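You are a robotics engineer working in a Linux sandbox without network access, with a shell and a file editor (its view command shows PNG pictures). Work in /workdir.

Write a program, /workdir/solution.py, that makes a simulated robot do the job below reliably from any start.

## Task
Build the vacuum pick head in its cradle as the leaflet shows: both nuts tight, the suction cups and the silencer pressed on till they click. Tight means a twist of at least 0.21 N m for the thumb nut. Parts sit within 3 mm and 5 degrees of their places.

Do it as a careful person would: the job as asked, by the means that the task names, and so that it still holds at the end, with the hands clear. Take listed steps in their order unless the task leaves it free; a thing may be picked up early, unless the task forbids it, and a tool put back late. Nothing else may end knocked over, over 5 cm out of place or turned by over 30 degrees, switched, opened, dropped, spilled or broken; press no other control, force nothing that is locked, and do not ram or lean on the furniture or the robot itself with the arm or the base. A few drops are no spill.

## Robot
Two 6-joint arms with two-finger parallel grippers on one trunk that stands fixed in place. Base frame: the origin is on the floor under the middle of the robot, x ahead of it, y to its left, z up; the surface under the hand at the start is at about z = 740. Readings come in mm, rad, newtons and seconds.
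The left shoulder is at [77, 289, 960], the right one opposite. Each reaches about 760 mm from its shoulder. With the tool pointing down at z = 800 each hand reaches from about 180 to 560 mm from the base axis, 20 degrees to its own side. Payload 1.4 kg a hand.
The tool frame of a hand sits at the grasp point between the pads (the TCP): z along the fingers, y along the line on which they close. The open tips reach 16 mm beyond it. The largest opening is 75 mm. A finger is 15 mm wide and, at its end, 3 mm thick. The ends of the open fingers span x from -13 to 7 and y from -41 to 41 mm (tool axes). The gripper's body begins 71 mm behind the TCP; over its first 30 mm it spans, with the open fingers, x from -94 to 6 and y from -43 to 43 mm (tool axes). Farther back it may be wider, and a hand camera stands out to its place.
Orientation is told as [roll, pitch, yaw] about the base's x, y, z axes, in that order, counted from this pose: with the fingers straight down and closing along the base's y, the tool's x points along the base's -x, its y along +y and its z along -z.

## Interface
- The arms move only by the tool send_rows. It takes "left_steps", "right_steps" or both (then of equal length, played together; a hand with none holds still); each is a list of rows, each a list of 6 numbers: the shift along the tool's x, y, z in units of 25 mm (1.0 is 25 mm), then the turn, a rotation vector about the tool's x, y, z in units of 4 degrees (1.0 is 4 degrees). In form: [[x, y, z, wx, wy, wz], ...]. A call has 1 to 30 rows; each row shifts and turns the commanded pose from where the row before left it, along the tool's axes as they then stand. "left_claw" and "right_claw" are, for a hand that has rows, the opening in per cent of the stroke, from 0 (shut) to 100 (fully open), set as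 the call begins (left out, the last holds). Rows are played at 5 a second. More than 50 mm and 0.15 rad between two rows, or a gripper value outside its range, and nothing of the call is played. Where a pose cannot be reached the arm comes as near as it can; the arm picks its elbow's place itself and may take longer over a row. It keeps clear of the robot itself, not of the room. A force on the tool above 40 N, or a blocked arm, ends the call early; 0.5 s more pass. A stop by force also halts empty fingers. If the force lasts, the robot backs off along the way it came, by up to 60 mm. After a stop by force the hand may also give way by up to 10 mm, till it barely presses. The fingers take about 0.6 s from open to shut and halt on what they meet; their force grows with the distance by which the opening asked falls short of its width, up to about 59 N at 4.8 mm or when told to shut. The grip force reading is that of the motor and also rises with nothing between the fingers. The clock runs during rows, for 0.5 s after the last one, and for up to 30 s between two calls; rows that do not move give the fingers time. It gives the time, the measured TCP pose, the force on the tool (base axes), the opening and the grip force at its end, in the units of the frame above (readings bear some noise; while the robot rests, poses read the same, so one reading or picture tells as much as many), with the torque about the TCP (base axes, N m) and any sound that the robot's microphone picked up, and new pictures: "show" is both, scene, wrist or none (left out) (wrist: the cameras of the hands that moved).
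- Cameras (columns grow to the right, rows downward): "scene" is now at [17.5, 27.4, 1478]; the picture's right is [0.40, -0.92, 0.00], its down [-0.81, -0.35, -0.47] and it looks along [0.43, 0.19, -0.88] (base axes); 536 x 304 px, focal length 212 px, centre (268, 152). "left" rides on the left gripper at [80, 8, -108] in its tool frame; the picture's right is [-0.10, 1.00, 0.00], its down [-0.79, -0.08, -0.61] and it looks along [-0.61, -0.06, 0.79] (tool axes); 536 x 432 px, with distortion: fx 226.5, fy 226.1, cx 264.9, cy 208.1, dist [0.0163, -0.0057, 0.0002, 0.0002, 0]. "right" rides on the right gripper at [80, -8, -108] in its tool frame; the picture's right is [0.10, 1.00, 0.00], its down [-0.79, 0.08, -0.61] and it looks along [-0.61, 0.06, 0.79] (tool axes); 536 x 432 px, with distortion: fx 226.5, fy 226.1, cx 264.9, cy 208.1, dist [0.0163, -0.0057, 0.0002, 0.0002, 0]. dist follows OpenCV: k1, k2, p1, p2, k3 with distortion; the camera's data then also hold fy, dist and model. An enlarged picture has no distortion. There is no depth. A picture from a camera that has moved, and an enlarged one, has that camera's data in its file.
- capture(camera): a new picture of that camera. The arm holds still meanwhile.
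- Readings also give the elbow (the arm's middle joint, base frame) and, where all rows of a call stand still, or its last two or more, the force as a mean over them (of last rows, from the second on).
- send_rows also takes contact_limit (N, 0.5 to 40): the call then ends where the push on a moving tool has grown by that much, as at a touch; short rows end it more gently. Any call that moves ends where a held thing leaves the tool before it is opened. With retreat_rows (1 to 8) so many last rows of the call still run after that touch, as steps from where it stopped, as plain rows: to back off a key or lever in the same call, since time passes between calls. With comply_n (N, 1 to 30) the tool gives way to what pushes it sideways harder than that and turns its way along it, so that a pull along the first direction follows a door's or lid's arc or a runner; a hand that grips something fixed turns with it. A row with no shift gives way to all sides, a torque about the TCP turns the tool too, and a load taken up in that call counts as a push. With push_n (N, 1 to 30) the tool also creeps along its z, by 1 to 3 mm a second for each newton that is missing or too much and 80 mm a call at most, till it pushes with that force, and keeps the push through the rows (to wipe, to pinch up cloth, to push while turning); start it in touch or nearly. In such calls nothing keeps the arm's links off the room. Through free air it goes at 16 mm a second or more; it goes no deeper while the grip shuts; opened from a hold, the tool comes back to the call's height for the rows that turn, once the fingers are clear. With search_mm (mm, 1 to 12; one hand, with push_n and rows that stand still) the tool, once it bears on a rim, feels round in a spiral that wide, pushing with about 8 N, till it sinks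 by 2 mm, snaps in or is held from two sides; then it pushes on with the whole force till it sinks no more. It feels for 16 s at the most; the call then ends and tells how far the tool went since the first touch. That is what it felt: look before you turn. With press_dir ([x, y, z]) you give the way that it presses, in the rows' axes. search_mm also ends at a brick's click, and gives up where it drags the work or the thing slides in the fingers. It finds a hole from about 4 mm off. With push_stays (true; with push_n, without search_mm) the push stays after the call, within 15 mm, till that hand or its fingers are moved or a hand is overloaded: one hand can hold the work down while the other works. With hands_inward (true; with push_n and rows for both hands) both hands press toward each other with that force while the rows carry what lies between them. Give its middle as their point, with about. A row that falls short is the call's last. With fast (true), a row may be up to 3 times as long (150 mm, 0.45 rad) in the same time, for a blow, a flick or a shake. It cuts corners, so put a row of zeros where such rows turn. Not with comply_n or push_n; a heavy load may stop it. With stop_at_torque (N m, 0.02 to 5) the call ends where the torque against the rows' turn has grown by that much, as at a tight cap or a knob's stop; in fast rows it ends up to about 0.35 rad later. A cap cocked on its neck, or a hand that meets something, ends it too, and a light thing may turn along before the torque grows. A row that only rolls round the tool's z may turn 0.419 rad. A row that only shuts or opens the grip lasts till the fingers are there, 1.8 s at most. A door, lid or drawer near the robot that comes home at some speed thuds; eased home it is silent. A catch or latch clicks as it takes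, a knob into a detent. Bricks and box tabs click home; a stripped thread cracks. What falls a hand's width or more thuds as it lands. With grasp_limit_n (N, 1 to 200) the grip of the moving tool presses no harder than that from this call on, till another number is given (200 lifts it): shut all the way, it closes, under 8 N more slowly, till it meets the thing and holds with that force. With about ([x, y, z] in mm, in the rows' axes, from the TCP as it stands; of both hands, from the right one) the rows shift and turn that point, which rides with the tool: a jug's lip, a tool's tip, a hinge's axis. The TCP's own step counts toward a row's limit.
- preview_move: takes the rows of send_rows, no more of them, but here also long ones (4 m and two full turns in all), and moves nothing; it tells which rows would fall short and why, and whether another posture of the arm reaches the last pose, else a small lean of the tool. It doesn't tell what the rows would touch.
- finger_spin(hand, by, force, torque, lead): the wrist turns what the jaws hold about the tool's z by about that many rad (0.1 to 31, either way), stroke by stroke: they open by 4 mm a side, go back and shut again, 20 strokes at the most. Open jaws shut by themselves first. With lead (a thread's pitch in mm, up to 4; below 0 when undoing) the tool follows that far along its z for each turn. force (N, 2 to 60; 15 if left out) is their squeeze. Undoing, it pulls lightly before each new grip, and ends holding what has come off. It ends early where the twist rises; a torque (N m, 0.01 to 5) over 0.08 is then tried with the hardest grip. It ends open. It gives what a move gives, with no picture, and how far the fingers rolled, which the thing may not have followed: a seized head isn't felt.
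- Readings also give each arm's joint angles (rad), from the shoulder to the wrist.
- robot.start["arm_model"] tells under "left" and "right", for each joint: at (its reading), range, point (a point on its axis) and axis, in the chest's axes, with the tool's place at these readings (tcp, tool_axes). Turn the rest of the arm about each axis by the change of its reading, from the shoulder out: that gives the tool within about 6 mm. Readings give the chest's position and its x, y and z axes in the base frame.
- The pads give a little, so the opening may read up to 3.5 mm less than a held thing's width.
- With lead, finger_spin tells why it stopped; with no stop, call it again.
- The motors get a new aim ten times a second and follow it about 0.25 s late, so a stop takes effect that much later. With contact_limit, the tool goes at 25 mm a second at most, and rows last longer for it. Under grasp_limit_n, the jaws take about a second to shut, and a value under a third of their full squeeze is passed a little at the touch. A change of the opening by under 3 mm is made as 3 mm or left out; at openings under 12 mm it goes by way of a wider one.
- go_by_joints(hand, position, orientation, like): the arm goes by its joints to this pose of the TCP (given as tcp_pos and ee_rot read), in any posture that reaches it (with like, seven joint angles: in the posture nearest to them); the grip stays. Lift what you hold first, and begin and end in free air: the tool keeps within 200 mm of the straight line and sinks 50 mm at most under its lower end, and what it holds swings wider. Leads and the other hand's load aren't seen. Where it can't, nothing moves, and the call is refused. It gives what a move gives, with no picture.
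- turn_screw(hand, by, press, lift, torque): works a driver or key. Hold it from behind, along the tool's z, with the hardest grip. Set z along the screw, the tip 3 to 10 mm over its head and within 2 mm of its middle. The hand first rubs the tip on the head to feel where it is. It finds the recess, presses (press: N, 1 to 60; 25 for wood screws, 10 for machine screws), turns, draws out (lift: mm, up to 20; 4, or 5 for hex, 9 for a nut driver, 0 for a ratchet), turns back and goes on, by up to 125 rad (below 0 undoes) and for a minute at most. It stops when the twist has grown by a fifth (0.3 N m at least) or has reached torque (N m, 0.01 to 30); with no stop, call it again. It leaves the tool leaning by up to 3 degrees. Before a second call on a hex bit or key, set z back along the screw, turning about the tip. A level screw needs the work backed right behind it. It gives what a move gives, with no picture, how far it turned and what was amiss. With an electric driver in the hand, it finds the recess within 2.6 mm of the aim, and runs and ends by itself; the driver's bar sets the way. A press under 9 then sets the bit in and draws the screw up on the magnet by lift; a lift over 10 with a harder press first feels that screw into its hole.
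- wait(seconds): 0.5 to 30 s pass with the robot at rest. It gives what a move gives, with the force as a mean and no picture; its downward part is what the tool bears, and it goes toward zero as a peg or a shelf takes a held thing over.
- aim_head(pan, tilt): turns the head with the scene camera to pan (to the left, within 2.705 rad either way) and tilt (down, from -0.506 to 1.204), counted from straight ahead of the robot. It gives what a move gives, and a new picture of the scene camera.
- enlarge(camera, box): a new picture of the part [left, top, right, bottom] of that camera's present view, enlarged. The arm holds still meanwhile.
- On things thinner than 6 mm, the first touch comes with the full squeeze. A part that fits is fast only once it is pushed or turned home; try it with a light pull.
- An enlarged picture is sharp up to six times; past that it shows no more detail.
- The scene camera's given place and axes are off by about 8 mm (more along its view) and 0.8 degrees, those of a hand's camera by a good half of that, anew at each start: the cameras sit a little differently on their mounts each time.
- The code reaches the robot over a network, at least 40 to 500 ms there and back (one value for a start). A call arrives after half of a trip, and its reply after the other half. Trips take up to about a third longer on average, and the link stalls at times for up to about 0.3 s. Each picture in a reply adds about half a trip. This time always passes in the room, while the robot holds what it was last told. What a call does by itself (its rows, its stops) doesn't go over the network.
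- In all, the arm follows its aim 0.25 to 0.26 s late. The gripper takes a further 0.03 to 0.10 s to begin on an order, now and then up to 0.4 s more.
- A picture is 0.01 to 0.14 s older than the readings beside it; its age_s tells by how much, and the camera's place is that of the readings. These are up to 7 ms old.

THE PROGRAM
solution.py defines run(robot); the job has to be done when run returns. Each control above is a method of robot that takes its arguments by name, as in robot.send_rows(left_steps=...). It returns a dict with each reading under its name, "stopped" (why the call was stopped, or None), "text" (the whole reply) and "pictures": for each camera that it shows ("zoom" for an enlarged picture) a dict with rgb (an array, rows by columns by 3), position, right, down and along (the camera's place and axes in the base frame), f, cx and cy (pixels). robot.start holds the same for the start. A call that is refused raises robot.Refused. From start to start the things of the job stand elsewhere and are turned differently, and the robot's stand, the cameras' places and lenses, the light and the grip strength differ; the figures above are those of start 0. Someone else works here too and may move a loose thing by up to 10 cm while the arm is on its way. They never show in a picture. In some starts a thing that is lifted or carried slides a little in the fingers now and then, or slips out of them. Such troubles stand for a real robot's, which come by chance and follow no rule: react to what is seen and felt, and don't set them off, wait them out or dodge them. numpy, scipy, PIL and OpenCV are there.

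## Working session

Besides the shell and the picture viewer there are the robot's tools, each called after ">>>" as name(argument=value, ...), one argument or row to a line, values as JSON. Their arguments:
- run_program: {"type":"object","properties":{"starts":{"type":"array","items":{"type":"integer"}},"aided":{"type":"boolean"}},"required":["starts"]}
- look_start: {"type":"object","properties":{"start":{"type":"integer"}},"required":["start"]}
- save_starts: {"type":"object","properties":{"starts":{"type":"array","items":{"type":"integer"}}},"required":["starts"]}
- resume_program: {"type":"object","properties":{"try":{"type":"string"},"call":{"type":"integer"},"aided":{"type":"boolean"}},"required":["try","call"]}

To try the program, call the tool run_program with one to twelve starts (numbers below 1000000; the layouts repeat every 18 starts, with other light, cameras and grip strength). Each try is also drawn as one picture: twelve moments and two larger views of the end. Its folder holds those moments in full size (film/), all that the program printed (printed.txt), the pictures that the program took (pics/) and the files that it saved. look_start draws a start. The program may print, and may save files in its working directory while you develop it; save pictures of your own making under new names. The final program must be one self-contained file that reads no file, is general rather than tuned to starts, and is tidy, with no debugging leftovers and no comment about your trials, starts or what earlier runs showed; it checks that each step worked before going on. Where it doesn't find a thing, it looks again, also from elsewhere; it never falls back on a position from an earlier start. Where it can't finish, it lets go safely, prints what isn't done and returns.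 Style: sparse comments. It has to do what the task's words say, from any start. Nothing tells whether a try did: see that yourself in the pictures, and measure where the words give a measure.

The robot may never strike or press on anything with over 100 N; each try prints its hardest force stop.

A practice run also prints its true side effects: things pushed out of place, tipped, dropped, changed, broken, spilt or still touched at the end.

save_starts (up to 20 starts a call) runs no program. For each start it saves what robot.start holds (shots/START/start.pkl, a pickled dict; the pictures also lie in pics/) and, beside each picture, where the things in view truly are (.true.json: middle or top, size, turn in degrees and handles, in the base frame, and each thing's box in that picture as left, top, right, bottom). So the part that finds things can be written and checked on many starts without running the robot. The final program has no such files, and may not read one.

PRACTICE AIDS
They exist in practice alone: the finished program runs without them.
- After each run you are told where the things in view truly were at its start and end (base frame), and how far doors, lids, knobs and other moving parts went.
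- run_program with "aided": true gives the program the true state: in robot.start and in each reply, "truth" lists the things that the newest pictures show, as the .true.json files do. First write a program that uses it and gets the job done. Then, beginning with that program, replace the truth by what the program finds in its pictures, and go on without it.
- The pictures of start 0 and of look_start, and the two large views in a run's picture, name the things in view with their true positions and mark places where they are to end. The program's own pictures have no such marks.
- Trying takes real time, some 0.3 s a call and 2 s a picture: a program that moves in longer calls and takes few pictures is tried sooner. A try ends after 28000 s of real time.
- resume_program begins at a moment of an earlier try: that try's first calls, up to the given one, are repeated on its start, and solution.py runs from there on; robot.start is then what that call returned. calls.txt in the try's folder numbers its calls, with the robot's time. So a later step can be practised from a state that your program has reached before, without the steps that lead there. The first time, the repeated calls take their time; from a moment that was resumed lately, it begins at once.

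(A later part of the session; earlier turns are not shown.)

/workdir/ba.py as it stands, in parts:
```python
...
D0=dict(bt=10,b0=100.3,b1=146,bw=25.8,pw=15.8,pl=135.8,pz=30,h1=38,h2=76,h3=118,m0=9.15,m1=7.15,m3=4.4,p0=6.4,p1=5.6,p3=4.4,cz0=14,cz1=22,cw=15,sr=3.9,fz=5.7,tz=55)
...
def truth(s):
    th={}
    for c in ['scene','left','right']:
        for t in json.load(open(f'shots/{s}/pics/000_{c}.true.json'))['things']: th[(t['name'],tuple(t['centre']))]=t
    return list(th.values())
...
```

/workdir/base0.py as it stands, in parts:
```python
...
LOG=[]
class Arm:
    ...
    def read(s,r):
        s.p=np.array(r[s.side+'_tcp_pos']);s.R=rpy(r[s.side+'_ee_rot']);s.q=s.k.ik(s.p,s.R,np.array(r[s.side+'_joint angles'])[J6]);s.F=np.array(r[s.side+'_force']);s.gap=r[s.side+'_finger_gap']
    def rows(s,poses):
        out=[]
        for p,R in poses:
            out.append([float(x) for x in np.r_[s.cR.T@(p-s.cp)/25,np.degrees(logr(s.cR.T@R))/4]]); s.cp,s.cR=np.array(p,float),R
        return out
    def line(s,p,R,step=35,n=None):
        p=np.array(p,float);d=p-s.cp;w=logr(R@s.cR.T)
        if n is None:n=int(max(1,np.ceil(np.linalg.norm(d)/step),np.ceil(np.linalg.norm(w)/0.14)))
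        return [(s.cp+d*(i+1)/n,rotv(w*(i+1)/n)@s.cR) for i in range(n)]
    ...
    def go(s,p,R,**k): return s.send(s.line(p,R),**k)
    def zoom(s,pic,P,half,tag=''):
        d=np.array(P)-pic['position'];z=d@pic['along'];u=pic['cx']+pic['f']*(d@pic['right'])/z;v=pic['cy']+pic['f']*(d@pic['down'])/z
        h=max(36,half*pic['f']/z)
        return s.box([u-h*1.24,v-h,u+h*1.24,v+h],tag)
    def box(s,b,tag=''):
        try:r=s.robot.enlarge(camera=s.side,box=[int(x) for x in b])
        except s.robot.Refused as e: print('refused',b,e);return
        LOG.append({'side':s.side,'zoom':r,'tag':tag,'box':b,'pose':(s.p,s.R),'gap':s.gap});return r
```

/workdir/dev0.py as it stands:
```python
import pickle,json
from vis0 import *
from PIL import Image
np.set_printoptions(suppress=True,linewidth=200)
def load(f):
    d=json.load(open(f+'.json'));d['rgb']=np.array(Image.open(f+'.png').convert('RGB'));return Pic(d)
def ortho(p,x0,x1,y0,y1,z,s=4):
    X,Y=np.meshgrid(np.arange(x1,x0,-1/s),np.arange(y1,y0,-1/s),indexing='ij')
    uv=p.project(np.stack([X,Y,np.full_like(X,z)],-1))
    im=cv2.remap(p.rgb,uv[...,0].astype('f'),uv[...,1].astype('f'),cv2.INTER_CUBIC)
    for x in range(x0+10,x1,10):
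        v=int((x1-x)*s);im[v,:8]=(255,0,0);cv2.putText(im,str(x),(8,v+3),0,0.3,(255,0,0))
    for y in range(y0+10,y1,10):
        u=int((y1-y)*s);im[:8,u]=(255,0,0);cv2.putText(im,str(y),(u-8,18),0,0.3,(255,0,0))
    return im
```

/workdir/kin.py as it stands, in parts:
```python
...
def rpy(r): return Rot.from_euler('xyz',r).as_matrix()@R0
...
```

View /workdir/tmp/a.png

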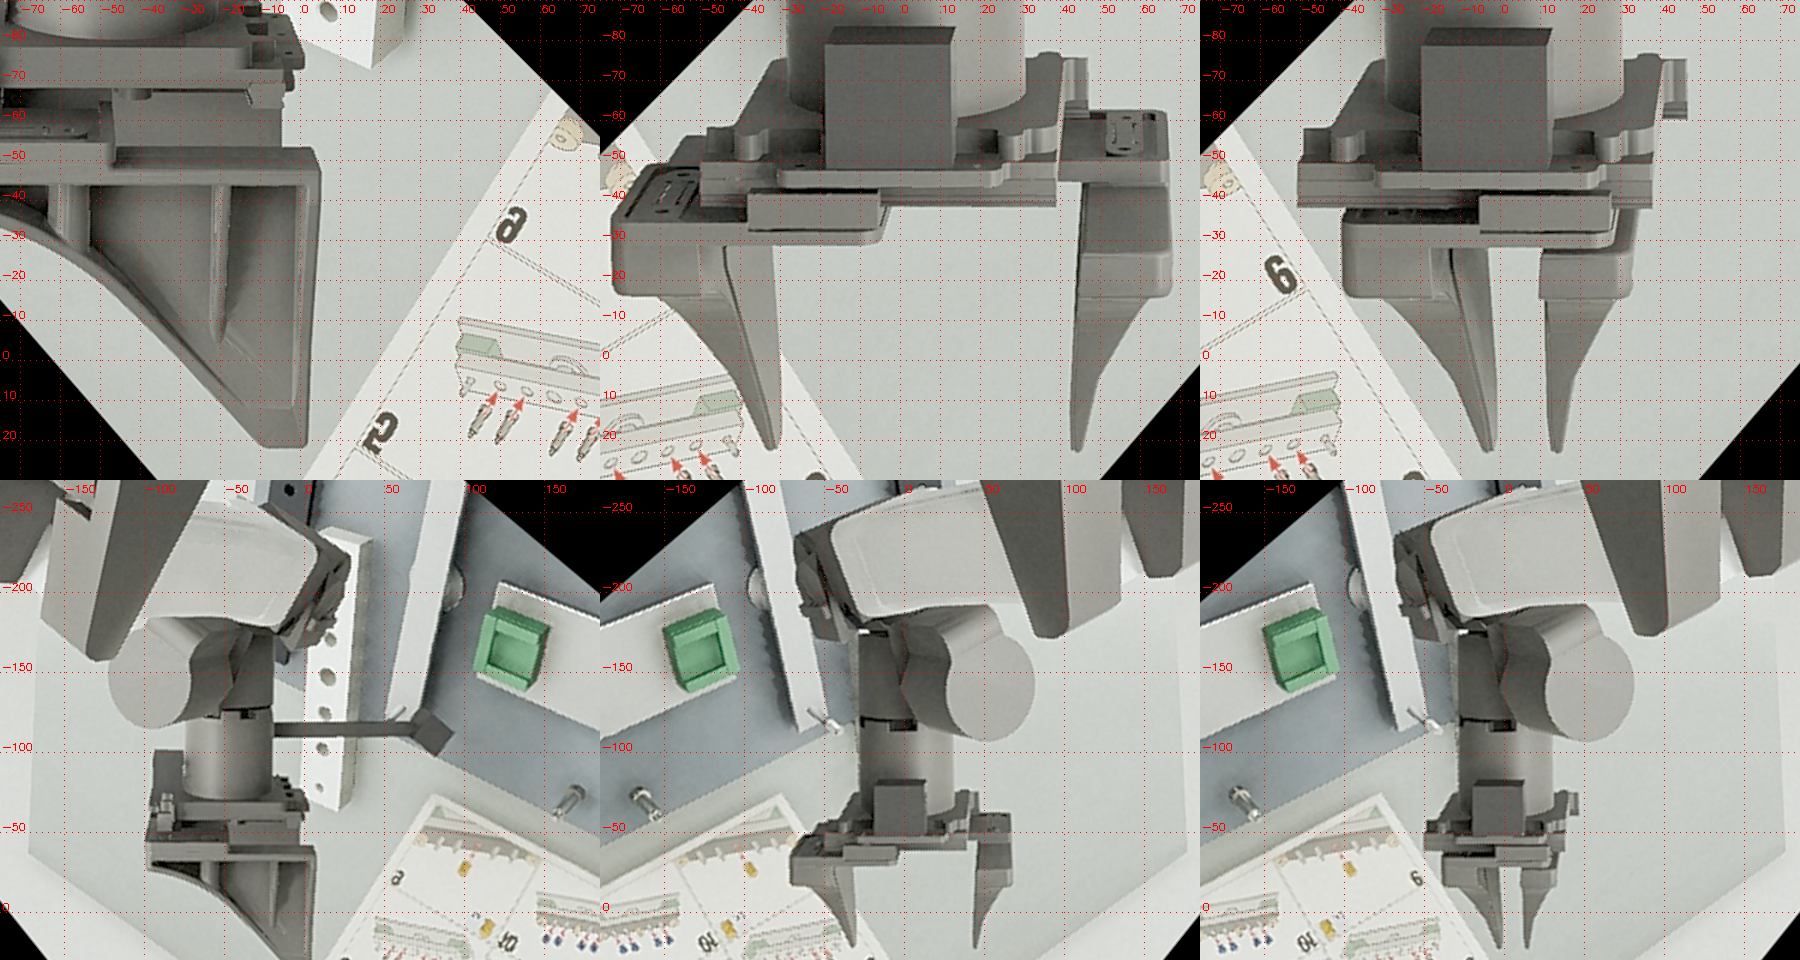

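```bash
cd /workdir; python3 - <<'E'
from ba import *
for s in range(18):
    o=[]
    for t in truth(s):
        c=np.array(t['centre']);l=np.hypot(c[0]-60,c[1]-300);r=np.hypot(c[0]-60,c[1]+300)
        if t['size'][0]>100:
            a=np.radians(t['yaw']);d=np.array([np.cos(a),np.sin(a),0])*118
            if 'cradle' in t['name']: o.insert(0,'cradle L %s R %s'%([int(np.hypot(*(e[:2]-[60,300]))) for e in(c-d,c,c+d)],[int(np.hypot(*(e[:2]-[60,-300]))) for e in(c-d,c,c+d)]))
            elif l>470 or t['tilt']:o.append(f"{t['name']} L{l:.0f} t{t['tilt']}")
        elif t['tilt'] or min(l,r)>520 or min(l,r)<200 or t['foot_top_z'][0] not in(740,746): o.append(f"{t['name'][:6]} {t['centre']} L{l:.0f} R{r:.0f} t{t['tilt']} y{t['yaw']}")
    print(s,'; '.join(o))
E
```

```text
0 cradle L [458, 341, 224] R [753, 681, 623]
1 cradle L [366, 438, 526] R [429, 527, 632]; cup st [685.0, -152.0, 764.0] L771 R642 t0 y-174.0; cup st [604.0, -98.0, 770.0] L674 R580 t0 y-120.0; cup st [597.0, -59.0, 770.0] L646 R589 t0 y46.0
2 cradle L [366, 363, 397] R [758, 657, 562]; ventur [575.0, -83.0, 763.0] L642 R559 t0 y-127.0
3 cradle L [418, 456, 518] R [660, 572, 497]; cup st [653.0, -221.0, 764.0] L789 R598 t0 y-18.0; cup st [579.0, 98.0, 770.0] L557 R654 t0 y62.0; cup st [548.0, -40.0, 770.0] L595 R553 t0 y178.0; cup st [597.0, -250.0, 770.0] L769 R539 t0 y170.0; ventur [600.0, -287.0, 769.0] L798 R540 t0 y140.0
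4 cradle L [360, 373, 420] R [715, 616, 524]; cup st [575.0, -92.0, 764.0] L647 R555 t0 y29.0; cup st [552.0, 9.0, 770.0] L572 R581 t0 y-160.0; cup st [323.0, -237.0, 746.0] L598 R270 t94 y179.0
5 cradle L [538, 428, 324] R [748, 653, 567]; vacuum manifold L475 t0; clamp plate L509 t0; cup st [641.0, -13.0, 770.0] L660 R648 t0 y23.0; cup st [700.0, -90.0, 764.0] L749 R674 t0 y140.0; bronze [530.0, 28.0, 751.0] L543 R573 t0 y20.0; cup st [661.0, 217.0, 770.0] L607 R793 t0 y91.0; ventur [699.0, -146.0, 749.0] L779 R657 t90 y-87.0; suctio [569.0, -15.0, 758.0] L599 R583 t0 y58.0
6 cradle L [418, 456, 518] R [660, 572, 497]; cup st [612.0, -190.0, 770.0] L738 R563 t0 y-16.0; cup st [629.0, -132.0, 764.0] L714 R593 t0 y84.0; ventur [611.0, -263.0, 769.0] L788 R552 t0 y-7.0
7 cradle L [390, 273, 157] R [645, 594, 564]; cup st [541.0, 234.0, 761.0] L486 R719 t48 y-107.0; ventur [546.0, -146.0, 749.0] L660 R510 t90 y90.0
8 cradle L [361, 390, 448] R [672, 576, 489]; cup st [594.0, 129.0, 758.0] L561 R685 t58 y125.0; cup st [493.0, -11.0, 770.0] L533 R521 t0 y-92.0; ventur [577.0, -182.0, 763.0] L707 R530 t0 y-4.0
9 cradle L [317, 314, 352] R [736, 631, 531]; cup st [501.0, -4.0, 770.0] L536 R531 t0 y-135.0
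10 cradle L [389, 344, 338] R [716, 599, 481]; cup st [547.0, -82.0, 770.0] L619 R534 t0 y109.0; bronze [395.0, -211.0, 747.0] L611 R347 t90 y178.0; cup st [589.0, 55.0, 752.0] L583 R637 t77 y-99.0
11 cradle L [337, 451, 566] R [622, 637, 673]; clamp plate L485 t0; cup st [648.0, -97.0, 770.0] L709 R622 t0 y-95.0; cup st [705.0, -140.0, 764.0] L781 R665 t0 y-70.0; cup st [650.0, -6.0, 770.0] L665 R659 t0 y68.0; cup st [504.0, -1.0, 770.0] L536 R535 t0 y-173.0
12 cradle L [361, 390, 448] R [672, 576, 489]; vacuum manifold L480 t0; cup st [597.0, -125.0, 764.0] L685 R565 t0 y161.0; cup st [538.0, 6.0, 770.0] L561 R568 t0 y139.0; ventur [327.0, -289.0, 749.0] L647 R267 t90 y0.0
13 cradle L [411, 436, 489] R [700, 608, 527]; vacuum manifold L510 t0; cup st [591.0, 158.0, 770.0] L550 R701 t0 y-166.0; cup st [607.0, 4.0, 770.0] L622 R626 t0 y-13.0; ventur [643.0, -219.0, 749.0] L781 R589 t90 y91.0
14 cradle L [199, 317, 435] R [508, 492, 503]; bronze [200.0, -180.0, 751.0] L500 R184 t0 y-14.0
15 cradle L [272, 328, 410] R [579, 477, 383]; bronze [218.0, -272.0, 751.0] L593 R160 t0 y-113.0; cup st [486.0, -66.0, 759.0] L562 R486 t56 y47.0; cup st [498.0, -222.0, 746.0] L681 R445 t94 y129.0
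16 cradle L [187, 213, 289] R [658, 549, 446]; bronze [194.0, -169.0, 751.0] L488 R187 t0 y28.0
17 cradle L [311, 344, 409] R [647, 546, 454]; cup st [605.0, -141.0, 764.0] L701 R568 t0 y-121.0; bronze [226.0, -207.0, 751.0] L533 R190 t0 y-76.0; cup st [316.0, -284.0, 746.0] L638 R256 t94 y179.0
```

```bash
cd /workdir
cat > exp.py <<'E'
def run(robot):
    L,R=Arm(robot,'left'),Arm(robot,'right');LOG.append({'start':robot.start})
    def both(pl,Rl,pr,Rr,claw=None,show='none'):
        n=max(len(L.line(pl,Rl)),len(R.line(pr,Rr)),2);k={}
        if claw is not None:k=dict(left_claw=claw,right_claw=claw)
        r=robot.send_rows(left_steps=L.rows(L.line(pl,Rl,n=n)),right_steps=R.rows(R.line(pr,Rr,n=n)),show=show,**k)
        L.read(r);R.read(r);LOG.append({'r':r})
        if r['stopped']:print(r['stopped'])
        return r
    both([190,505,990],rpy([0,0,1.0]),[260,-440,990],rpy([0,0,-0.6]),show='wrist')
    for a in (L,R):a.box([190,140,340,260],'f')
    for c in (44,19):
        both(L.cp,L.cR,R.cp,R.cR,claw=c)
        for a in (L,R):a.box([220,160,310,232],'f')
    r=robot.aim_head(pan=0.0,tilt=1.1);pic=r['pictures']['scene'];LOG.append({'scene':r})
    for x in (250,450,660):
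        for y in (-200,150,500):
            d=np.array([x,y,750])-pic['position'];w=d@pic['along'];u=pic['cx']+pic['f']*(d@pic['right'])/w;v=pic['cy']+pic['f']*(d@pic['down'])/w;h=115*pic['f']/w
            LOG.append({'tile':robot.enlarge(camera='scene',box=[u-h*1.76,v-h,u+h*1.76,v+h])})
    T=r['truth'];c=T[0]['centre'];b=T[3]['centre']
    print([(t['name'],t['centre'],t['tilt'],t['yaw']) for t in T if t['tilt']])
    both([min(b[0],420),b[1]-120,930],rpy([0,0,0]),[min(b[0],430)-50,b[1]-640,920],rpy([0,0,0.4]),claw=100,show='wrist')
    both([min(c[0],400),max(c[1],160),930],rpy([0,0,-0.5]),[min(b[0],430),b[1]-680,900],rpy([0,0,0]),show='wrist')
    for t in T[4:]:
        P=np.array(t['centre'])
        if t['tilt'] and np.hypot(P[0]-60,P[1]+300)<450:
            Rm=rpy([0,0,np.arctan2(P[1]+300,P[0]-60)]);r=R.go(P+[0,0,130]-Rm[:,0]*40,Rm,show='wrist');R.zoom(r['pictures']['right'],P,40,t['name'])
    pickle.dump(LOG,open('log.pkl','wb'))
    print(' '*3000)
E
cat kin.py base0.py exp.py > solution.py
```

```text
(no output)
```

>>> run_program(
  starts=[18,19,20,21,22,23,24,25,26,27,28,29],
  aided=true,
)

```text
start 18: the program crashed; ended at 16 s after 19 calls; force stops 0; side effects: none; picture: runs/009_start18/film.png
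truly, at the start (base frame, mm): build cradle middle [401.0, 290.0, 764.0], turned -176.0 degrees; carrier bar middle [400.0, 405.0, 782.0], turned 0.0 degrees; vacuum manifold middle [400.0, 480.0, 758.0], turned 0.0 degrees; clamp plate middle [400.0, 555.0, 759.0], turned 0.0 degrees; bronze filter middle [297.0, -184.0, 751.0], turned -43.0 degrees; cup stem middle [534.0, 110.0, 770.0], turned -61.0 degrees; bronze filter middle [450.0, -27.0, 751.0], turned 81.0 degrees; cup stem middle [544.0, 144.0, 770.0], turned -159.0 degrees; bronze filter middle [284.0, -142.0, 751.0], turned -58.0 degrees; cup stem middle [478.0, 63.0, 770.0], turned 165.0 degrees; bronze filter middle [313.0, -65.0, 751.0], turned -93.0 degrees; cup stem middle [422.0, 83.0, 770.0], turned 42.0 degrees; venturi cartridge middle [546.0, -142.0, 769.0], turned -9.0 degrees; suction cup middle [332.0, 37.0, 758.0], turned 96.0 degrees; suction cup middle [326.0, -129.0, 758.0], turned -148.0 degrees; suction cup middle [400.0, -36.0, 758.0], turned -79.0 degrees
truly, at the end (base frame, mm): build cradle middle [401.0, 290.0, 764.0], turned -176.0 degrees; carrier bar middle [400.0, 405.0, 782.0], turned 0.0 degrees; vacuum manifold middle [400.0, 480.0, 758.0], turned 0.0 degrees; clamp plate middle [400.0, 555.0, 759.0], turned 0.0 degrees; bronze filter middle [297.0, -184.0, 751.0], turned -43.0 degrees; bronze filter middle [450.0, -27.0, 751.0], turned 81.0 degrees; bronze filter middle [284.0, -142.0, 751.0], turned -58.0 degrees; bronze filter middle [313.0, -65.0, 751.0], turned -93.0 degrees; venturi cartridge middle [546.0, -142.0, 769.0], turned -9.0 degrees; suction cup middle [326.0, -129.0, 758.0], turned -148.0 degrees; suction cup middle [400.0, -36.0, 758.0], turned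 -79.0 degrees; suction cup middle [366.0, -157.0, 758.0], turned -79.0 degrees; silencer middle [467.0, -59.0, 759.0], turned 133.0 degrees; thumb nut middle [288.0, -4.0, 754.0], turned 73.0 degrees; thumb nut middle [273.0, -86.0, 754.0], turned 66.0 degrees; blue t-shirt middle [581.0, -350.0, 762.0], its own corners (two of the hem, then the upper outer ends) [[741.0, -460.0, 780.0], [471.0, -451.0, 774.0], [424.0, -328.0, 760.0], [719.0, -304.0, 776.0]], the middle of its top edge [546.0, -226.0, 784.0], 23% lying open
Traceback (most recent call last):
  File "solution.py", line 93, in run
    print([(t['name'],t['centre'],t['tilt'],t['yaw']) for t in T if t['tilt']])
                                                                    ~^^^^^^^^
KeyError: 'tilt'

start 19: the program ran to its end; ended at 14 s after 21 calls; force stops 0; side effects: none; picture: runs/009_start19/film.png
truly, at the start (base frame, mm): build cradle middle [434.0, 72.0, 764.0], turned 15.0 degrees; carrier bar middle [450.0, 305.0, 782.0], turned 0.0 degrees; vacuum manifold middle [423.0, 385.0, 758.0], turned -178.0 degrees; clamp plate middle [450.0, 455.0, 759.0], turned 0.0 degrees; bronze filter middle [360.0, -199.0, 751.0], turned 73.0 degrees; cup stem middle [685.0, -152.0, 764.0], turned -174.0 degrees; bronze filter middle [322.0, -215.0, 751.0], turned 163.0 degrees; cup stem middle [604.0, -98.0, 770.0], turned -120.0 degrees; bronze filter middle [342.0, -282.0, 751.0], turned -73.0 degrees; cup stem middle [597.0, -59.0, 770.0], turned 46.0 degrees; bronze filter middle [390.0, -146.0, 751.0], turned 33.0 degrees; cup stem middle [313.0, -250.0, 770.0], turned -61.0 degrees; venturi cartridge middle [531.0, -270.0, 769.0], turned 125.0 degrees; suction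 cup middle [321.0, -77.0, 758.0], turned 147.0 degrees; suction cup middle [440.0, -149.0, 758.0], turned 117.0 degrees; suction cup middle [471.0, -64.0, 758.0], turned -1.0 degrees
truly, at the end (base frame, mm): build cradle middle [434.0, 72.0, 764.0], turned 15.0 degrees; carrier bar middle [450.0, 305.0, 782.0], turned 0.0 degrees; vacuum manifold middle [423.0, 385.0, 758.0], turned -178.0 degrees; clamp plate middle [450.0, 455.0, 759.0], turned 0.0 degrees; bronze filter middle [360.0, -199.0, 751.0], turned 73.0 degrees; cup stem middle [685.0, -152.0, 764.0], turned -174.0 degrees; bronze filter middle [322.0, -215.0, 751.0], turned 163.0 degrees; bronze filter middle [342.0, -282.0, 751.0], turned -73.0 degrees; cup stem middle [597.0, -59.0, 770.0], turned 46.0 degrees; bronze filter middle [390.0, -146.0, 751.0], turned 33.0 degrees; cup stem middle [313.0, -250.0, 770.0], turned -61.0 degrees; venturi cartridge middle [531.0, -270.0, 769.0], turned 125.0 degrees; suction cup middle [321.0, -77.0, 758.0], turned 147.0 degrees; suction cup middle [440.0, -149.0, 758.0], turned 117.0 degrees; suction cup middle [471.0, -64.0, 758.0], turned -1.0 degrees; suction cup middle [492.0, -232.0, 758.0], turned 152.0 degrees

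start 20: the program ran to its end; ended at 14 s after 21 calls; force stops 0; side effects: none; picture: runs/009_start20/film.png
truly, at the start (base frame, mm): build cradle middle [420.0, 250.0, 764.0], turned -90.0 degrees; carrier bar middle [400.0, 455.0, 782.0], turned 0.0 degrees; vacuum manifold middle [400.0, 530.0, 758.0], turned 0.0 degrees; clamp plate middle [400.0, 605.0, 759.0], turned 0.0 degrees; bronze filter middle [306.0, -20.0, 751.0], turned 164.0 degrees; cup stem middle [505.0, 292.0, 770.0], turned -135.0 degrees; bronze filter middle [334.0, -82.0, 751.0], turned 85.0 degrees; cup stem middle [494.0, 200.0, 770.0], turned -90.0 degrees; bronze filter middle [400.0, -72.0, 751.0], turned 57.0 degrees; cup stem middle [482.0, -50.0, 770.0], turned 7.0 degrees; bronze filter middle [295.0, 67.0, 751.0], turned -105.0 degrees; cup stem middle [337.0, 127.0, 770.0], turned 53.0 degrees; venturi cartridge middle [575.0, -83.0, 763.0], turned -127.0 degrees; suction cup middle [467.0, 22.0, 758.0], turned -1.0 degrees; suction cup middle [385.0, -111.0, 758.0], turned 135.0 degrees; suction cup middle [282.0, -147.0, 758.0], turned 115.0 degrees
truly, at the end (base frame, mm): build cradle middle [420.0, 250.0, 764.0], turned -90.0 degrees; carrier bar middle [400.0, 455.0, 782.0], turned 0.0 degrees; vacuum manifold middle [400.0, 530.0, 758.0], turned 0.0 degrees; clamp plate middle [400.0, 605.0, 759.0], turned 0.0 degrees; bronze filter middle [306.0, -20.0, 751.0], turned 164.0 degrees; cup stem middle [505.0, 292.0, 770.0], turned -135.0 degrees; bronze filter middle [334.0, -82.0, 751.0], turned 85.0 degrees; cup stem middle [494.0, 200.0, 770.0], turned -90.0 degrees; bronze filter middle [400.0, -72.0, 751.0], turned 57.0 degrees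; cup stem middle [482.0, -50.0, 770.0], turned 7.0 degrees; bronze filter middle [295.0, 67.0, 751.0], turned -105.0 degrees; cup stem middle [337.0, 127.0, 770.0], turned 53.0 degrees; venturi cartridge middle [575.0, -83.0, 763.0], turned -127.0 degrees; suction cup middle [467.0, 22.0, 758.0], turned -1.0 degrees; suction cup middle [385.0, -111.0, 758.0], turned 135.0 degrees; suction cup middle [282.0, -147.0, 758.0], turned 115.0 degrees

start 21: the program ran to its end; ended at 16 s after 21 calls; force stops 0; side effects: none; picture: runs/009_start21/film.png
truly, at the start (base frame, mm): build cradle middle [470.0, 100.0, 764.0], turned -90.0 degrees; carrier bar middle [402.0, 305.0, 782.0], turned -176.0 degrees; vacuum manifold middle [450.0, 380.0, 758.0], turned 0.0 degrees; clamp plate middle [450.0, 455.0, 759.0], turned 0.0 degrees; bronze filter middle [457.0, -107.0, 751.0], turned 31.0 degrees; cup stem middle [653.0, -221.0, 764.0], turned -18.0 degrees; bronze filter middle [419.0, -237.0, 751.0], turned -58.0 degrees; cup stem middle [579.0, 98.0, 770.0], turned 62.0 degrees; bronze filter middle [344.0, -249.0, 751.0], turned -10.0 degrees; cup stem middle [548.0, -40.0, 770.0], turned 178.0 degrees; bronze filter middle [463.0, -144.0, 751.0], turned 7.0 degrees; cup stem middle [597.0, -250.0, 770.0], turned 170.0 degrees; venturi cartridge middle [600.0, -287.0, 769.0], turned 140.0 degrees; suction cup middle [339.0, -167.0, 758.0], turned -159.0 degrees; suction cup middle [369.0, -104.0, 758.0], turned -93.0 degrees; suction cup middle [330.0, -105.0, 758.0], turned -90.0 degrees
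truly, at the end (base frame, mm): build cradle middle [470.0, 100.0, 764.0], turned -90.0 degrees; carrier bar middle [402.0, 305.0, 782.0], turned -176.0 degrees; vacuum manifold middle [450.0, 380.0, 758.0], turned 0.0 degrees; clamp plate middle [450.0, 455.0, 759.0], turned 0.0 degrees; bronze filter middle [457.0, -107.0, 751.0], turned 31.0 degrees; cup stem middle [653.0, -221.0, 764.0], turned -18.0 degrees; bronze filter middle [419.0, -237.0, 751.0], turned -58.0 degrees; cup stem middle [579.0, 98.0, 770.0], turned 62.0 degrees; bronze filter middle [344.0, -249.0, 751.0], turned -10.0 degrees; cup stem middle [548.0, -40.0, 770.0], turned 178.0 degrees; bronze filter middle [463.0, -144.0, 751.0], turned 7.0 degrees; cup stem middle [597.0, -250.0, 770.0], turned 170.0 degrees; venturi cartridge middle [600.0, -287.0, 769.0], turned 140.0 degrees; suction cup middle [339.0, -167.0, 758.0], turned -159.0 degrees; suction cup middle [369.0, -104.0, 758.0], turned -93.0 degrees; suction cup middle [330.0, -105.0, 758.0], turned -90.0 degrees

start 22: the program ran to its end; ended at 14 s after 23 calls; force stops 0; side effects: none; picture: runs/009_start22/film.png
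truly, at the start (base frame, mm): build cradle middle [420.0, 200.0, 764.0], turned -90.0 degrees; carrier bar middle [400.0, 405.0, 782.0], turned 0.0 degrees; vacuum manifold middle [400.0, 480.0, 758.0], turned 0.0 degrees; clamp plate middle [400.0, 555.0, 759.0], turned 0.0 degrees; bronze filter middle [289.0, -181.0, 751.0], turned -156.0 degrees; cup stem middle [575.0, -92.0, 764.0], turned 29.0 degrees; bronze filter middle [379.0, -201.0, 751.0], turned 151.0 degrees; cup stem middle [552.0, 9.0, 770.0], turned -160.0 degrees; bronze filter middle [330.0, 37.0, 751.0], turned -53.0 degrees; cup stem middle [549.0, 178.0, 770.0], turned 31.0 degrees; bronze filter middle [322.0, -9.0, 751.0], turned 171.0 degrees; cup stem middle [323.0, -237.0, 746.0], turned 179.0 degrees; venturi cartridge middle [249.0, -69.0, 769.0], turned -106.0 degrees; suction cup middle [288.0, -91.0, 758.0], turned 148.0 degrees; suction cup middle [464.0, 17.0, 758.0], turned 33.0 degrees; suction cup middle [370.0, -161.0, 758.0], turned -49.0 degrees
truly, at the end (base frame, mm): build cradle middle [420.0, 200.0, 764.0], turned -90.0 degrees; carrier bar middle [400.0, 405.0, 782.0], turned 0.0 degrees; vacuum manifold middle [400.0, 480.0, 758.0], turned 0.0 degrees; bronze filter middle [289.0, -181.0, 751.0], turned -156.0 degrees; cup stem middle [575.0, -92.0, 764.0], turned 29.0 degrees; bronze filter middle [379.0, -201.0, 751.0], turned 151.0 degrees; cup stem middle [552.0, 9.0, 770.0], turned -160.0 degrees; bronze filter middle [330.0, 37.0, 751.0], turned -53.0 degrees; cup stem middle [549.0, 178.0, 770.0], turned 31.0 degrees; bronze filter middle [322.0, -9.0, 751.0], turned 171.0 degrees; cup stem middle [323.0, -237.0, 746.0], turned 179.0 degrees; venturi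 cartridge middle [249.0, -69.0, 769.0], turned -106.0 degrees; suction cup middle [288.0, -91.0, 758.0], turned 148.0 degrees; suction cup middle [464.0, 17.0, 758.0], turned 33.0 degrees; suction cup middle [370.0, -161.0, 758.0], turned -49.0 degrees; suction cup middle [423.0, -10.0, 758.0], turned -85.0 degrees

start 23: the program ran to its end; ended at 17 s after 21 calls; force stops 0; side effects: none; picture: runs/009_start23/film.png
truly, at the start (base frame, mm): build cradle middle [477.0, 203.0, 764.0], turned -169.0 degrees; carrier bar middle [500.0, 405.0, 782.0], turned 0.0 degrees; vacuum manifold middle [500.0, 480.0, 758.0], turned 0.0 degrees; clamp plate middle [500.0, 555.0, 759.0], turned 0.0 degrees; bronze filter middle [415.0, -185.0, 751.0], turned -69.0 degrees; cup stem middle [641.0, -13.0, 770.0], turned 23.0 degrees; bronze filter middle [427.0, -144.0, 751.0], turned 15.0 degrees; cup stem middle [700.0, -90.0, 764.0], turned 140.0 degrees; bronze filter middle [530.0, 28.0, 751.0], turned 20.0 degrees; bronze filter middle [380.0, -68.0, 751.0], turned 83.0 degrees; cup stem middle [460.0, 91.0, 770.0], turned 128.0 degrees; venturi cartridge middle [699.0, -146.0, 749.0], turned -87.0 degrees; suction cup middle [440.0, -48.0, 758.0], turned -78.0 degrees; suction cup middle [569.0, -15.0, 758.0], turned 58.0 degrees; suction cup middle [480.0, -41.0, 758.0], turned -61.0 degrees; suction cup middle [500.0, -110.0, 758.0], turned -24.0 degrees
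truly, at the end (base frame, mm): build cradle middle [477.0, 203.0, 764.0], turned -169.0 degrees; carrier bar middle [500.0, 405.0, 782.0], turned 0.0 degrees; vacuum manifold middle [500.0, 480.0, 758.0], turned 0.0 degrees; clamp plate middle [500.0, 555.0, 759.0], turned 0.0 degrees; bronze filter middle [415.0, -185.0, 751.0], turned -69.0 degrees; cup stem middle [641.0, -13.0, 770.0], turned 23.0 degrees; bronze filter middle [427.0, -144.0, 751.0], turned 15.0 degrees; cup stem middle [700.0, -90.0, 764.0], turned 140.0 degrees; bronze filter middle [530.0, 28.0, 751.0], turned 20.0 degrees; cup stem middle [661.0, 217.0, 770.0], turned 91.0 degrees; bronze filter middle [380.0, -68.0, 751.0], turned 83.0 degrees; cup stem middle [460.0, 91.0, 770.0], turned 128.0 degrees; venturi cartridge middle [699.0, -146.0, 749.0], turned -87.0 degrees; suction cup middle [440.0, -48.0, 758.0], turned -78.0 degrees; suction cup middle [569.0, -15.0, 758.0], turned 58.0 degrees; suction cup middle [480.0, -41.0, 758.0], turned -61.0 degrees

start 24: the program ran to its end; ended at 14 s after 21 calls; force stops 0; side effects: none; picture: runs/009_start24/film.png
truly, at the start (base frame, mm): build cradle middle [470.0, 100.0, 764.0], turned -90.0 degrees; carrier bar middle [450.0, 305.0, 782.0], turned 0.0 degrees; vacuum manifold middle [450.0, 380.0, 758.0], turned 0.0 degrees; clamp plate middle [450.0, 455.0, 759.0], turned 0.0 degrees; bronze filter middle [374.0, -182.0, 751.0], turned 126.0 degrees; cup stem middle [612.0, -190.0, 770.0], turned -16.0 degrees; bronze filter middle [385.0, -298.0, 751.0], turned -79.0 degrees; cup stem middle [629.0, -132.0, 764.0], turned 84.0 degrees; bronze filter middle [452.0, -192.0, 751.0], turned 165.0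 degrees; cup stem middle [526.0, -139.0, 770.0], turned -44.0 degrees; bronze filter middle [482.0, -193.0, 751.0], turned -149.0 degrees; cup stem middle [286.0, -107.0, 770.0], turned 76.0 degrees; venturi cartridge middle [611.0, -263.0, 769.0], turned -7.0 degrees; suction cup middle [378.0, -55.0, 758.0], turned 121.0 degrees; suction cup middle [466.0, -93.0, 758.0], turned 6.0 degrees; suction cup middle [325.0, -284.0, 758.0], turned 142.0 degrees
truly, at the end (base frame, mm): build cradle middle [470.0, 100.0, 764.0], turned -90.0 degrees; carrier bar middle [450.0, 305.0, 782.0], turned 0.0 degrees; vacuum manifold middle [450.0, 380.0, 758.0], turned 0.0 degrees; clamp plate middle [450.0, 455.0, 759.0], turned 0.0 degrees; bronze filter middle [374.0, -182.0, 751.0], turned 126.0 degrees; cup stem middle [612.0, -190.0, 770.0], turned -16.0 degrees; bronze filter middle [385.0, -298.0, 751.0], turned -79.0 degrees; cup stem middle [629.0, -132.0, 764.0], turned 84.0 degrees; bronze filter middle [452.0, -192.0, 751.0], turned 165.0 degrees; cup stem middle [526.0, -139.0, 770.0], turned -44.0 degrees; bronze filter middle [482.0, -193.0, 751.0], turned -149.0 degrees; cup stem middle [286.0, -107.0, 770.0], turned 76.0 degrees; venturi cartridge middle [611.0, -263.0, 769.0], turned -7.0 degrees; suction cup middle [378.0, -55.0, 758.0], turned 121.0 degrees; suction cup middle [466.0, -93.0, 758.0], turned 6.0 degrees; suction cup middle [325.0, -284.0, 758.0], turned 142.0 degrees

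start 25: the program ran to its end; ended at 24 s after 21 calls; force stops 0; side effects: none; picture: runs/009_start25/film.png
truly, at the start (base frame, mm): build cradle middle [325.0, 232.0, 764.0], turned 174.0 degrees; carrier bar middle [350.0, 455.0, 782.0], turned 0.0 degrees; vacuum manifold middle [350.0, 530.0, 758.0], turned 0.0 degrees; clamp plate middle [350.0, 605.0, 759.0], turned 0.0 degrees; bronze filter middle [241.0, -105.0, 751.0], turned -103.0 degrees; cup stem middle [452.0, 345.0, 770.0], turned -63.0 degrees; bronze filter middle [375.0, 53.0, 751.0], turned -46.0 degrees; cup stem middle [425.0, 16.0, 770.0], turned 151.0 degrees; bronze filter middle [289.0, 0.0, 751.0], turned -3.0 degrees; cup stem middle [541.0, 234.0, 761.0], turned -107.0 degrees; bronze filter middle [351.0, -47.0, 751.0], turned 85.0 degrees; cup stem middle [432.0, -102.0, 770.0], turned 40.0 degrees; venturi cartridge middle [546.0, -146.0, 749.0], turned 90.0 degrees; suction cup middle [228.0, 71.0, 758.0], turned 63.0 degrees; suction cup middle [223.0, -149.0, 758.0], turned -65.0 degrees; suction cup middle [291.0, -68.0, 758.0], turned -17.0 degrees
truly, at the end (base frame, mm): build cradle middle [325.0, 232.0, 764.0], turned 174.0 degrees; carrier bar middle [350.0, 455.0, 782.0], turned 0.0 degrees; vacuum manifold middle [350.0, 530.0, 758.0], turned 0.0 degrees; clamp plate middle [350.0, 605.0, 759.0], turned 0.0 degrees; bronze filter middle [241.0, -105.0, 751.0], turned -103.0 degrees; cup stem middle [452.0, 345.0, 770.0], turned -63.0 degrees; bronze filter middle [375.0, 53.0, 751.0], turned -46.0 degrees; cup stem middle [425.0, 16.0, 770.0], turned 151.0 degrees; bronze filter middle [289.0, 0.0, 751.0], turned -3.0 degrees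; cup stem middle [541.0, 234.0, 761.0], turned -107.0 degrees; bronze filter middle [351.0, -47.0, 751.0], turned 85.0 degrees; cup stem middle [432.0, -102.0, 770.0], turned 40.0 degrees; venturi cartridge middle [546.0, -146.0, 749.0], turned 90.0 degrees; suction cup middle [228.0, 71.0, 758.0], turned 63.0 degrees; suction cup middle [223.0, -149.0, 758.0], turned -65.0 degrees; suction cup middle [291.0, -68.0, 758.0], turned -17.0 degrees

start 26: the program crashed; ended at 16 s after 19 calls; force stops 0; side effects: none; picture: runs/009_start26/film.png
truly, at the start (base frame, mm): build cradle middle [420.0, 150.0, 764.0], turned -90.0 degrees; carrier bar middle [400.0, 355.0, 782.0], turned 0.0 degrees; vacuum manifold middle [400.0, 430.0, 758.0], turned 0.0 degrees; clamp plate middle [400.0, 505.0, 759.0], turned 0.0 degrees; bronze filter middle [322.0, -73.0, 751.0], turned -30.0 degrees; cup stem middle [594.0, 129.0, 758.0], turned 125.0 degrees; bronze filter middle [431.0, -143.0, 751.0], turned 112.0 degrees; cup stem middle [493.0, -11.0, 770.0], turned -92.0 degrees; bronze filter middle [404.0, -240.0, 751.0], turned -107.0 degrees; cup stem middle [475.0, -149.0, 770.0], turned 117.0 degrees; bronze filter middle [282.0, -174.0, 751.0], turned 9.0 degrees; cup stem middle [481.0, -182.0, 770.0], turned -61.0 degrees; venturi cartridge middle [577.0, -182.0, 763.0], turned -4.0 degrees; suction cup middle [382.0, -94.0, 758.0], turned -162.0 degrees; suction cup middle [317.0, -202.0, 758.0], turned -3.0 degrees; suction cup middle [435.0, -58.0, 758.0], turned -88.0 degrees
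truly, at the end (base frame, mm): build cradle middle [420.0, 150.0, 764.0], turned -90.0 degrees; carrier bar middle [400.0, 355.0, 782.0], turned 0.0 degrees; vacuum manifold middle [400.0, 430.0, 758.0], turned 0.0 degrees; clamp plate middle [400.0, 505.0, 759.0], turned 0.0 degrees; bronze filter middle [431.0, -143.0, 751.0], turned 112.0 degrees; bronze filter middle [404.0, -240.0, 751.0], turned -107.0 degrees; cup stem middle [475.0, -149.0, 770.0], turned 117.0 degrees; cup stem middle [481.0, -182.0, 770.0], turned -61.0 degrees; venturi cartridge middle [577.0, -182.0, 763.0], turned -4.0 degrees; suction cup middle [317.0, -202.0, 758.0], turned -3.0 degrees; suction cup middle [347.0, -251.0, 758.0], turned -89.0 degrees; thumb nut middle [294.0, -21.0, 754.0], turned 41.0 degrees; thumb nut middle [318.0, -130.0, 754.0], turned -32.0 degrees; blue t-shirt middle [581.0, -401.0, 762.0], its own corners (two of the hem, then the upper outer ends) [[740.0, -510.0, 780.0], [471.0, -501.0, 774.0], [424.0, -378.0, 760.0], [719.0, -355.0, 776.0]], the middle of its top edge [546.0, -276.0, 784.0], 23% lying open; laundry basket middle [585.0, -400.0, 765.0], turned -90.0 degrees
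Traceback (most recent call last):
  File "solution.py", line 93, in run
    print([(t['name'],t['centre'],t['tilt'],t['yaw']) for t in T if t['tilt']])
                                                                    ~^^^^^^^^
KeyError: 'tilt'

start 27: the program ran to its end; ended at 16 s after 21 calls; force stops 0; side effects: none; picture: runs/009_start27/film.png
truly, at the start (base frame, mm): build cradle middle [370.0, 250.0, 764.0], turned -90.0 degrees; carrier bar middle [350.0, 455.0, 782.0], turned 0.0 degrees; vacuum manifold middle [350.0, 530.0, 758.0], turned 0.0 degrees; clamp plate middle [350.0, 605.0, 759.0], turned 0.0 degrees; bronze filter middle [255.0, 49.0, 751.0], turned 84.0 degrees; cup stem middle [501.0, -4.0, 770.0], turned -135.0 degrees; bronze filter middle [251.0, -114.0, 751.0], turned 116.0 degrees; cup stem middle [481.0, 220.0, 770.0], turned 173.0 degrees; bronze filter middle [332.0, -22.0, 751.0], turned -33.0 degrees; cup stem middle [438.0, 272.0, 770.0], turned -113.0 degrees; bronze filter middle [302.0, 61.0, 751.0], turned 116.0 degrees; cup stem middle [290.0, 129.0, 770.0], turned -128.0 degrees; venturi cartridge middle [429.0, -120.0, 769.0], turned -58.0 degrees; suction cup middle [417.0, -40.0, 758.0], turned 70.0 degrees; suction cup middle [262.0, 86.0, 758.0], turned -94.0 degrees; suction cup middle [240.0, -69.0, 758.0], turned -45.0 degrees
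truly, at the end (base frame, mm): build cradle middle [370.0, 250.0, 764.0], turned -90.0 degrees; carrier bar middle [350.0, 455.0, 782.0], turned 0.0 degrees; vacuum manifold middle [350.0, 530.0, 758.0], turned 0.0 degrees; clamp plate middle [350.0, 605.0, 759.0], turned 0.0 degrees; bronze filter middle [255.0, 49.0, 751.0], turned 84.0 degrees; cup stem middle [501.0, -4.0, 770.0], turned -135.0 degrees; bronze filter middle [251.0, -114.0, 751.0], turned 116.0 degrees; cup stem middle [481.0, 220.0, 770.0], turned 173.0 degrees; bronze filter middle [332.0, -22.0, 751.0], turned -33.0 degrees; cup stem middle [438.0, 272.0, 770.0], turned -113.0 degrees; bronze filter middle [302.0, 61.0, 751.0], turned 116.0 degrees; cup stem middle [290.0, 129.0, 770.0], turned -128.0 degrees; venturi cartridge middle [429.0, -120.0, 769.0], turned -58.0 degrees; suction cup middle [262.0, 86.0, 758.0], turned -94.0 degrees; suction cup middle [240.0, -69.0, 758.0], turned -45.0 degrees; suction cup middle [335.0, 19.0, 758.0], turned 117.0 degrees

start 28: the program ran to its end; ended at 15 s after 23 calls; force stops 0; side effects: none; picture: runs/009_start28/film.png
truly, at the start (base frame, mm): build cradle middle [390.0, 200.0, 764.0], turned -120.0 degrees; carrier bar middle [400.0, 405.0, 782.0], turned 0.0 degrees; vacuum manifold middle [474.0, 479.0, 758.0], turned -4.0 degrees; clamp plate middle [400.0, 555.0, 759.0], turned 0.0 degrees; bronze filter middle [318.0, -158.0, 751.0], turned 137.0 degrees; cup stem middle [524.0, 223.0, 770.0], turned 96.0 degrees; cup stem middle [547.0, -82.0, 770.0], turned 109.0 degrees; bronze filter middle [395.0, -211.0, 747.0], turned 177.0 degrees; cup stem middle [589.0, 55.0, 752.0], turned -99.0 degrees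; bronze filter middle [403.0, -110.0, 751.0], turned -80.0 degrees; cup stem middle [236.0, -168.0, 770.0], turned 39.0 degrees; venturi cartridge middle [515.0, -172.0, 769.0], turned 90.0 degrees; suction cup middle [443.0, -152.0, 758.0], turned 77.0 degrees; suction cup middle [280.0, -149.0, 758.0], turned 73.0 degrees; suction cup middle [329.0, -192.0, 758.0], turned -97.0 degrees; suction cup middle [295.0, -200.0, 758.0], turned 3.0 degrees
truly, at the end (base frame, mm): build cradle middle [390.0, 200.0, 764.0], turned -120.0 degrees; carrier bar middle [400.0, 405.0, 782.0], turned 0.0 degrees; vacuum manifold middle [474.0, 479.0, 758.0], turned -4.0 degrees; bronze filter middle [318.0, -158.0, 751.0], turned 137.0 degrees; cup stem middle [524.0, 223.0, 770.0], turned 96.0 degrees; bronze filter middle [469.0, -86.0, 751.0], turned -18.0 degrees; cup stem middle [547.0, -82.0, 770.0], turned 109.0 degrees; bronze filter middle [395.0, -211.0, 747.0], turned 177.0 degrees; cup stem middle [589.0, 55.0, 752.0], turned -99.0 degrees; bronze filter middle [403.0, -110.0, 751.0], turned -80.0 degrees; cup stem middle [236.0, -168.0, 770.0], turned 39.0 degrees; venturi cartridge middle [515.0, -172.0, 769.0], turned 90.0 degrees; suction cup middle [443.0, -152.0, 758.0], turned 77.0 degrees; suction cup middle [280.0, -149.0, 758.0], turned 73.0 degrees; suction cup middle [329.0, -192.0, 758.0], turned -97.0 degrees; suction cup middle [295.0, -200.0, 758.0], turned 3.0 degrees

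start 29: the program ran to its end; ended at 15 s after 21 calls; force stops 0; side effects: none; picture: runs/009_start29/film.png
truly, at the start (base frame, mm): build cradle middle [492.0, 169.0, 764.0], turned -30.0 degrees; carrier bar middle [500.0, 355.0, 782.0], turned 0.0 degrees; vacuum manifold middle [500.0, 430.0, 758.0], turned 0.0 degrees; clamp plate middle [500.0, 505.0, 759.0], turned 0.0 degrees; bronze filter middle [559.0, -240.0, 751.0], turned 10.0 degrees; cup stem middle [648.0, -97.0, 770.0], turned -95.0 degrees; bronze filter middle [400.0, -206.0, 751.0], turned 80.0 degrees; cup stem middle [705.0, -140.0, 764.0], turned -70.0 degrees; bronze filter middle [420.0, -247.0, 751.0], turned 156.0 degrees; cup stem middle [650.0, -6.0, 770.0], turned 68.0 degrees; bronze filter middle [563.0, -201.0, 751.0], turned -22.0 degrees; cup stem middle [504.0, -1.0, 770.0], turned -173.0 degrees; venturi cartridge middle [337.0, -34.0, 769.0], turned 152.0 degrees; suction cup middle [380.0, -159.0, 758.0], turned 156.0 degrees; suction cup middle [529.0, -104.0, 758.0], turned 28.0 degrees; suction cup middle [504.0, -214.0, 758.0], turned 88.0 degrees
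truly, at the end (base frame, mm): build cradle middle [492.0, 169.0, 764.0], turned -30.0 degrees; carrier bar middle [500.0, 355.0, 782.0], turned 0.0 degrees; vacuum manifold middle [500.0, 430.0, 758.0], turned 0.0 degrees; clamp plate middle [500.0, 505.0, 759.0], turned 0.0 degrees; bronze filter middle [559.0, -240.0, 751.0], turned 10.0 degrees; cup stem middle [648.0, -97.0, 770.0], turned -95.0 degrees; bronze filter middle [400.0, -206.0, 751.0], turned 80.0 degrees; cup stem middle [705.0, -140.0, 764.0], turned -70.0 degrees; bronze filter middle [420.0, -247.0, 751.0], turned 156.0 degrees; cup stem middle [650.0, -6.0, 770.0], turned 68.0 degrees; bronze filter middle [563.0, -201.0, 751.0], turned -22.0 degrees; cup stem middle [504.0, -1.0, 770.0], turned -173.0 degrees; venturi cartridge middle [337.0, -34.0, 769.0], turned 152.0 degrees; suction cup middle [380.0, -159.0, 758.0], turned 156.0 degrees; suction cup middle [529.0, -104.0, 758.0], turned 28.0 degrees; suction cup middle [504.0, -214.0, 758.0], turned 88.0 degrees
```

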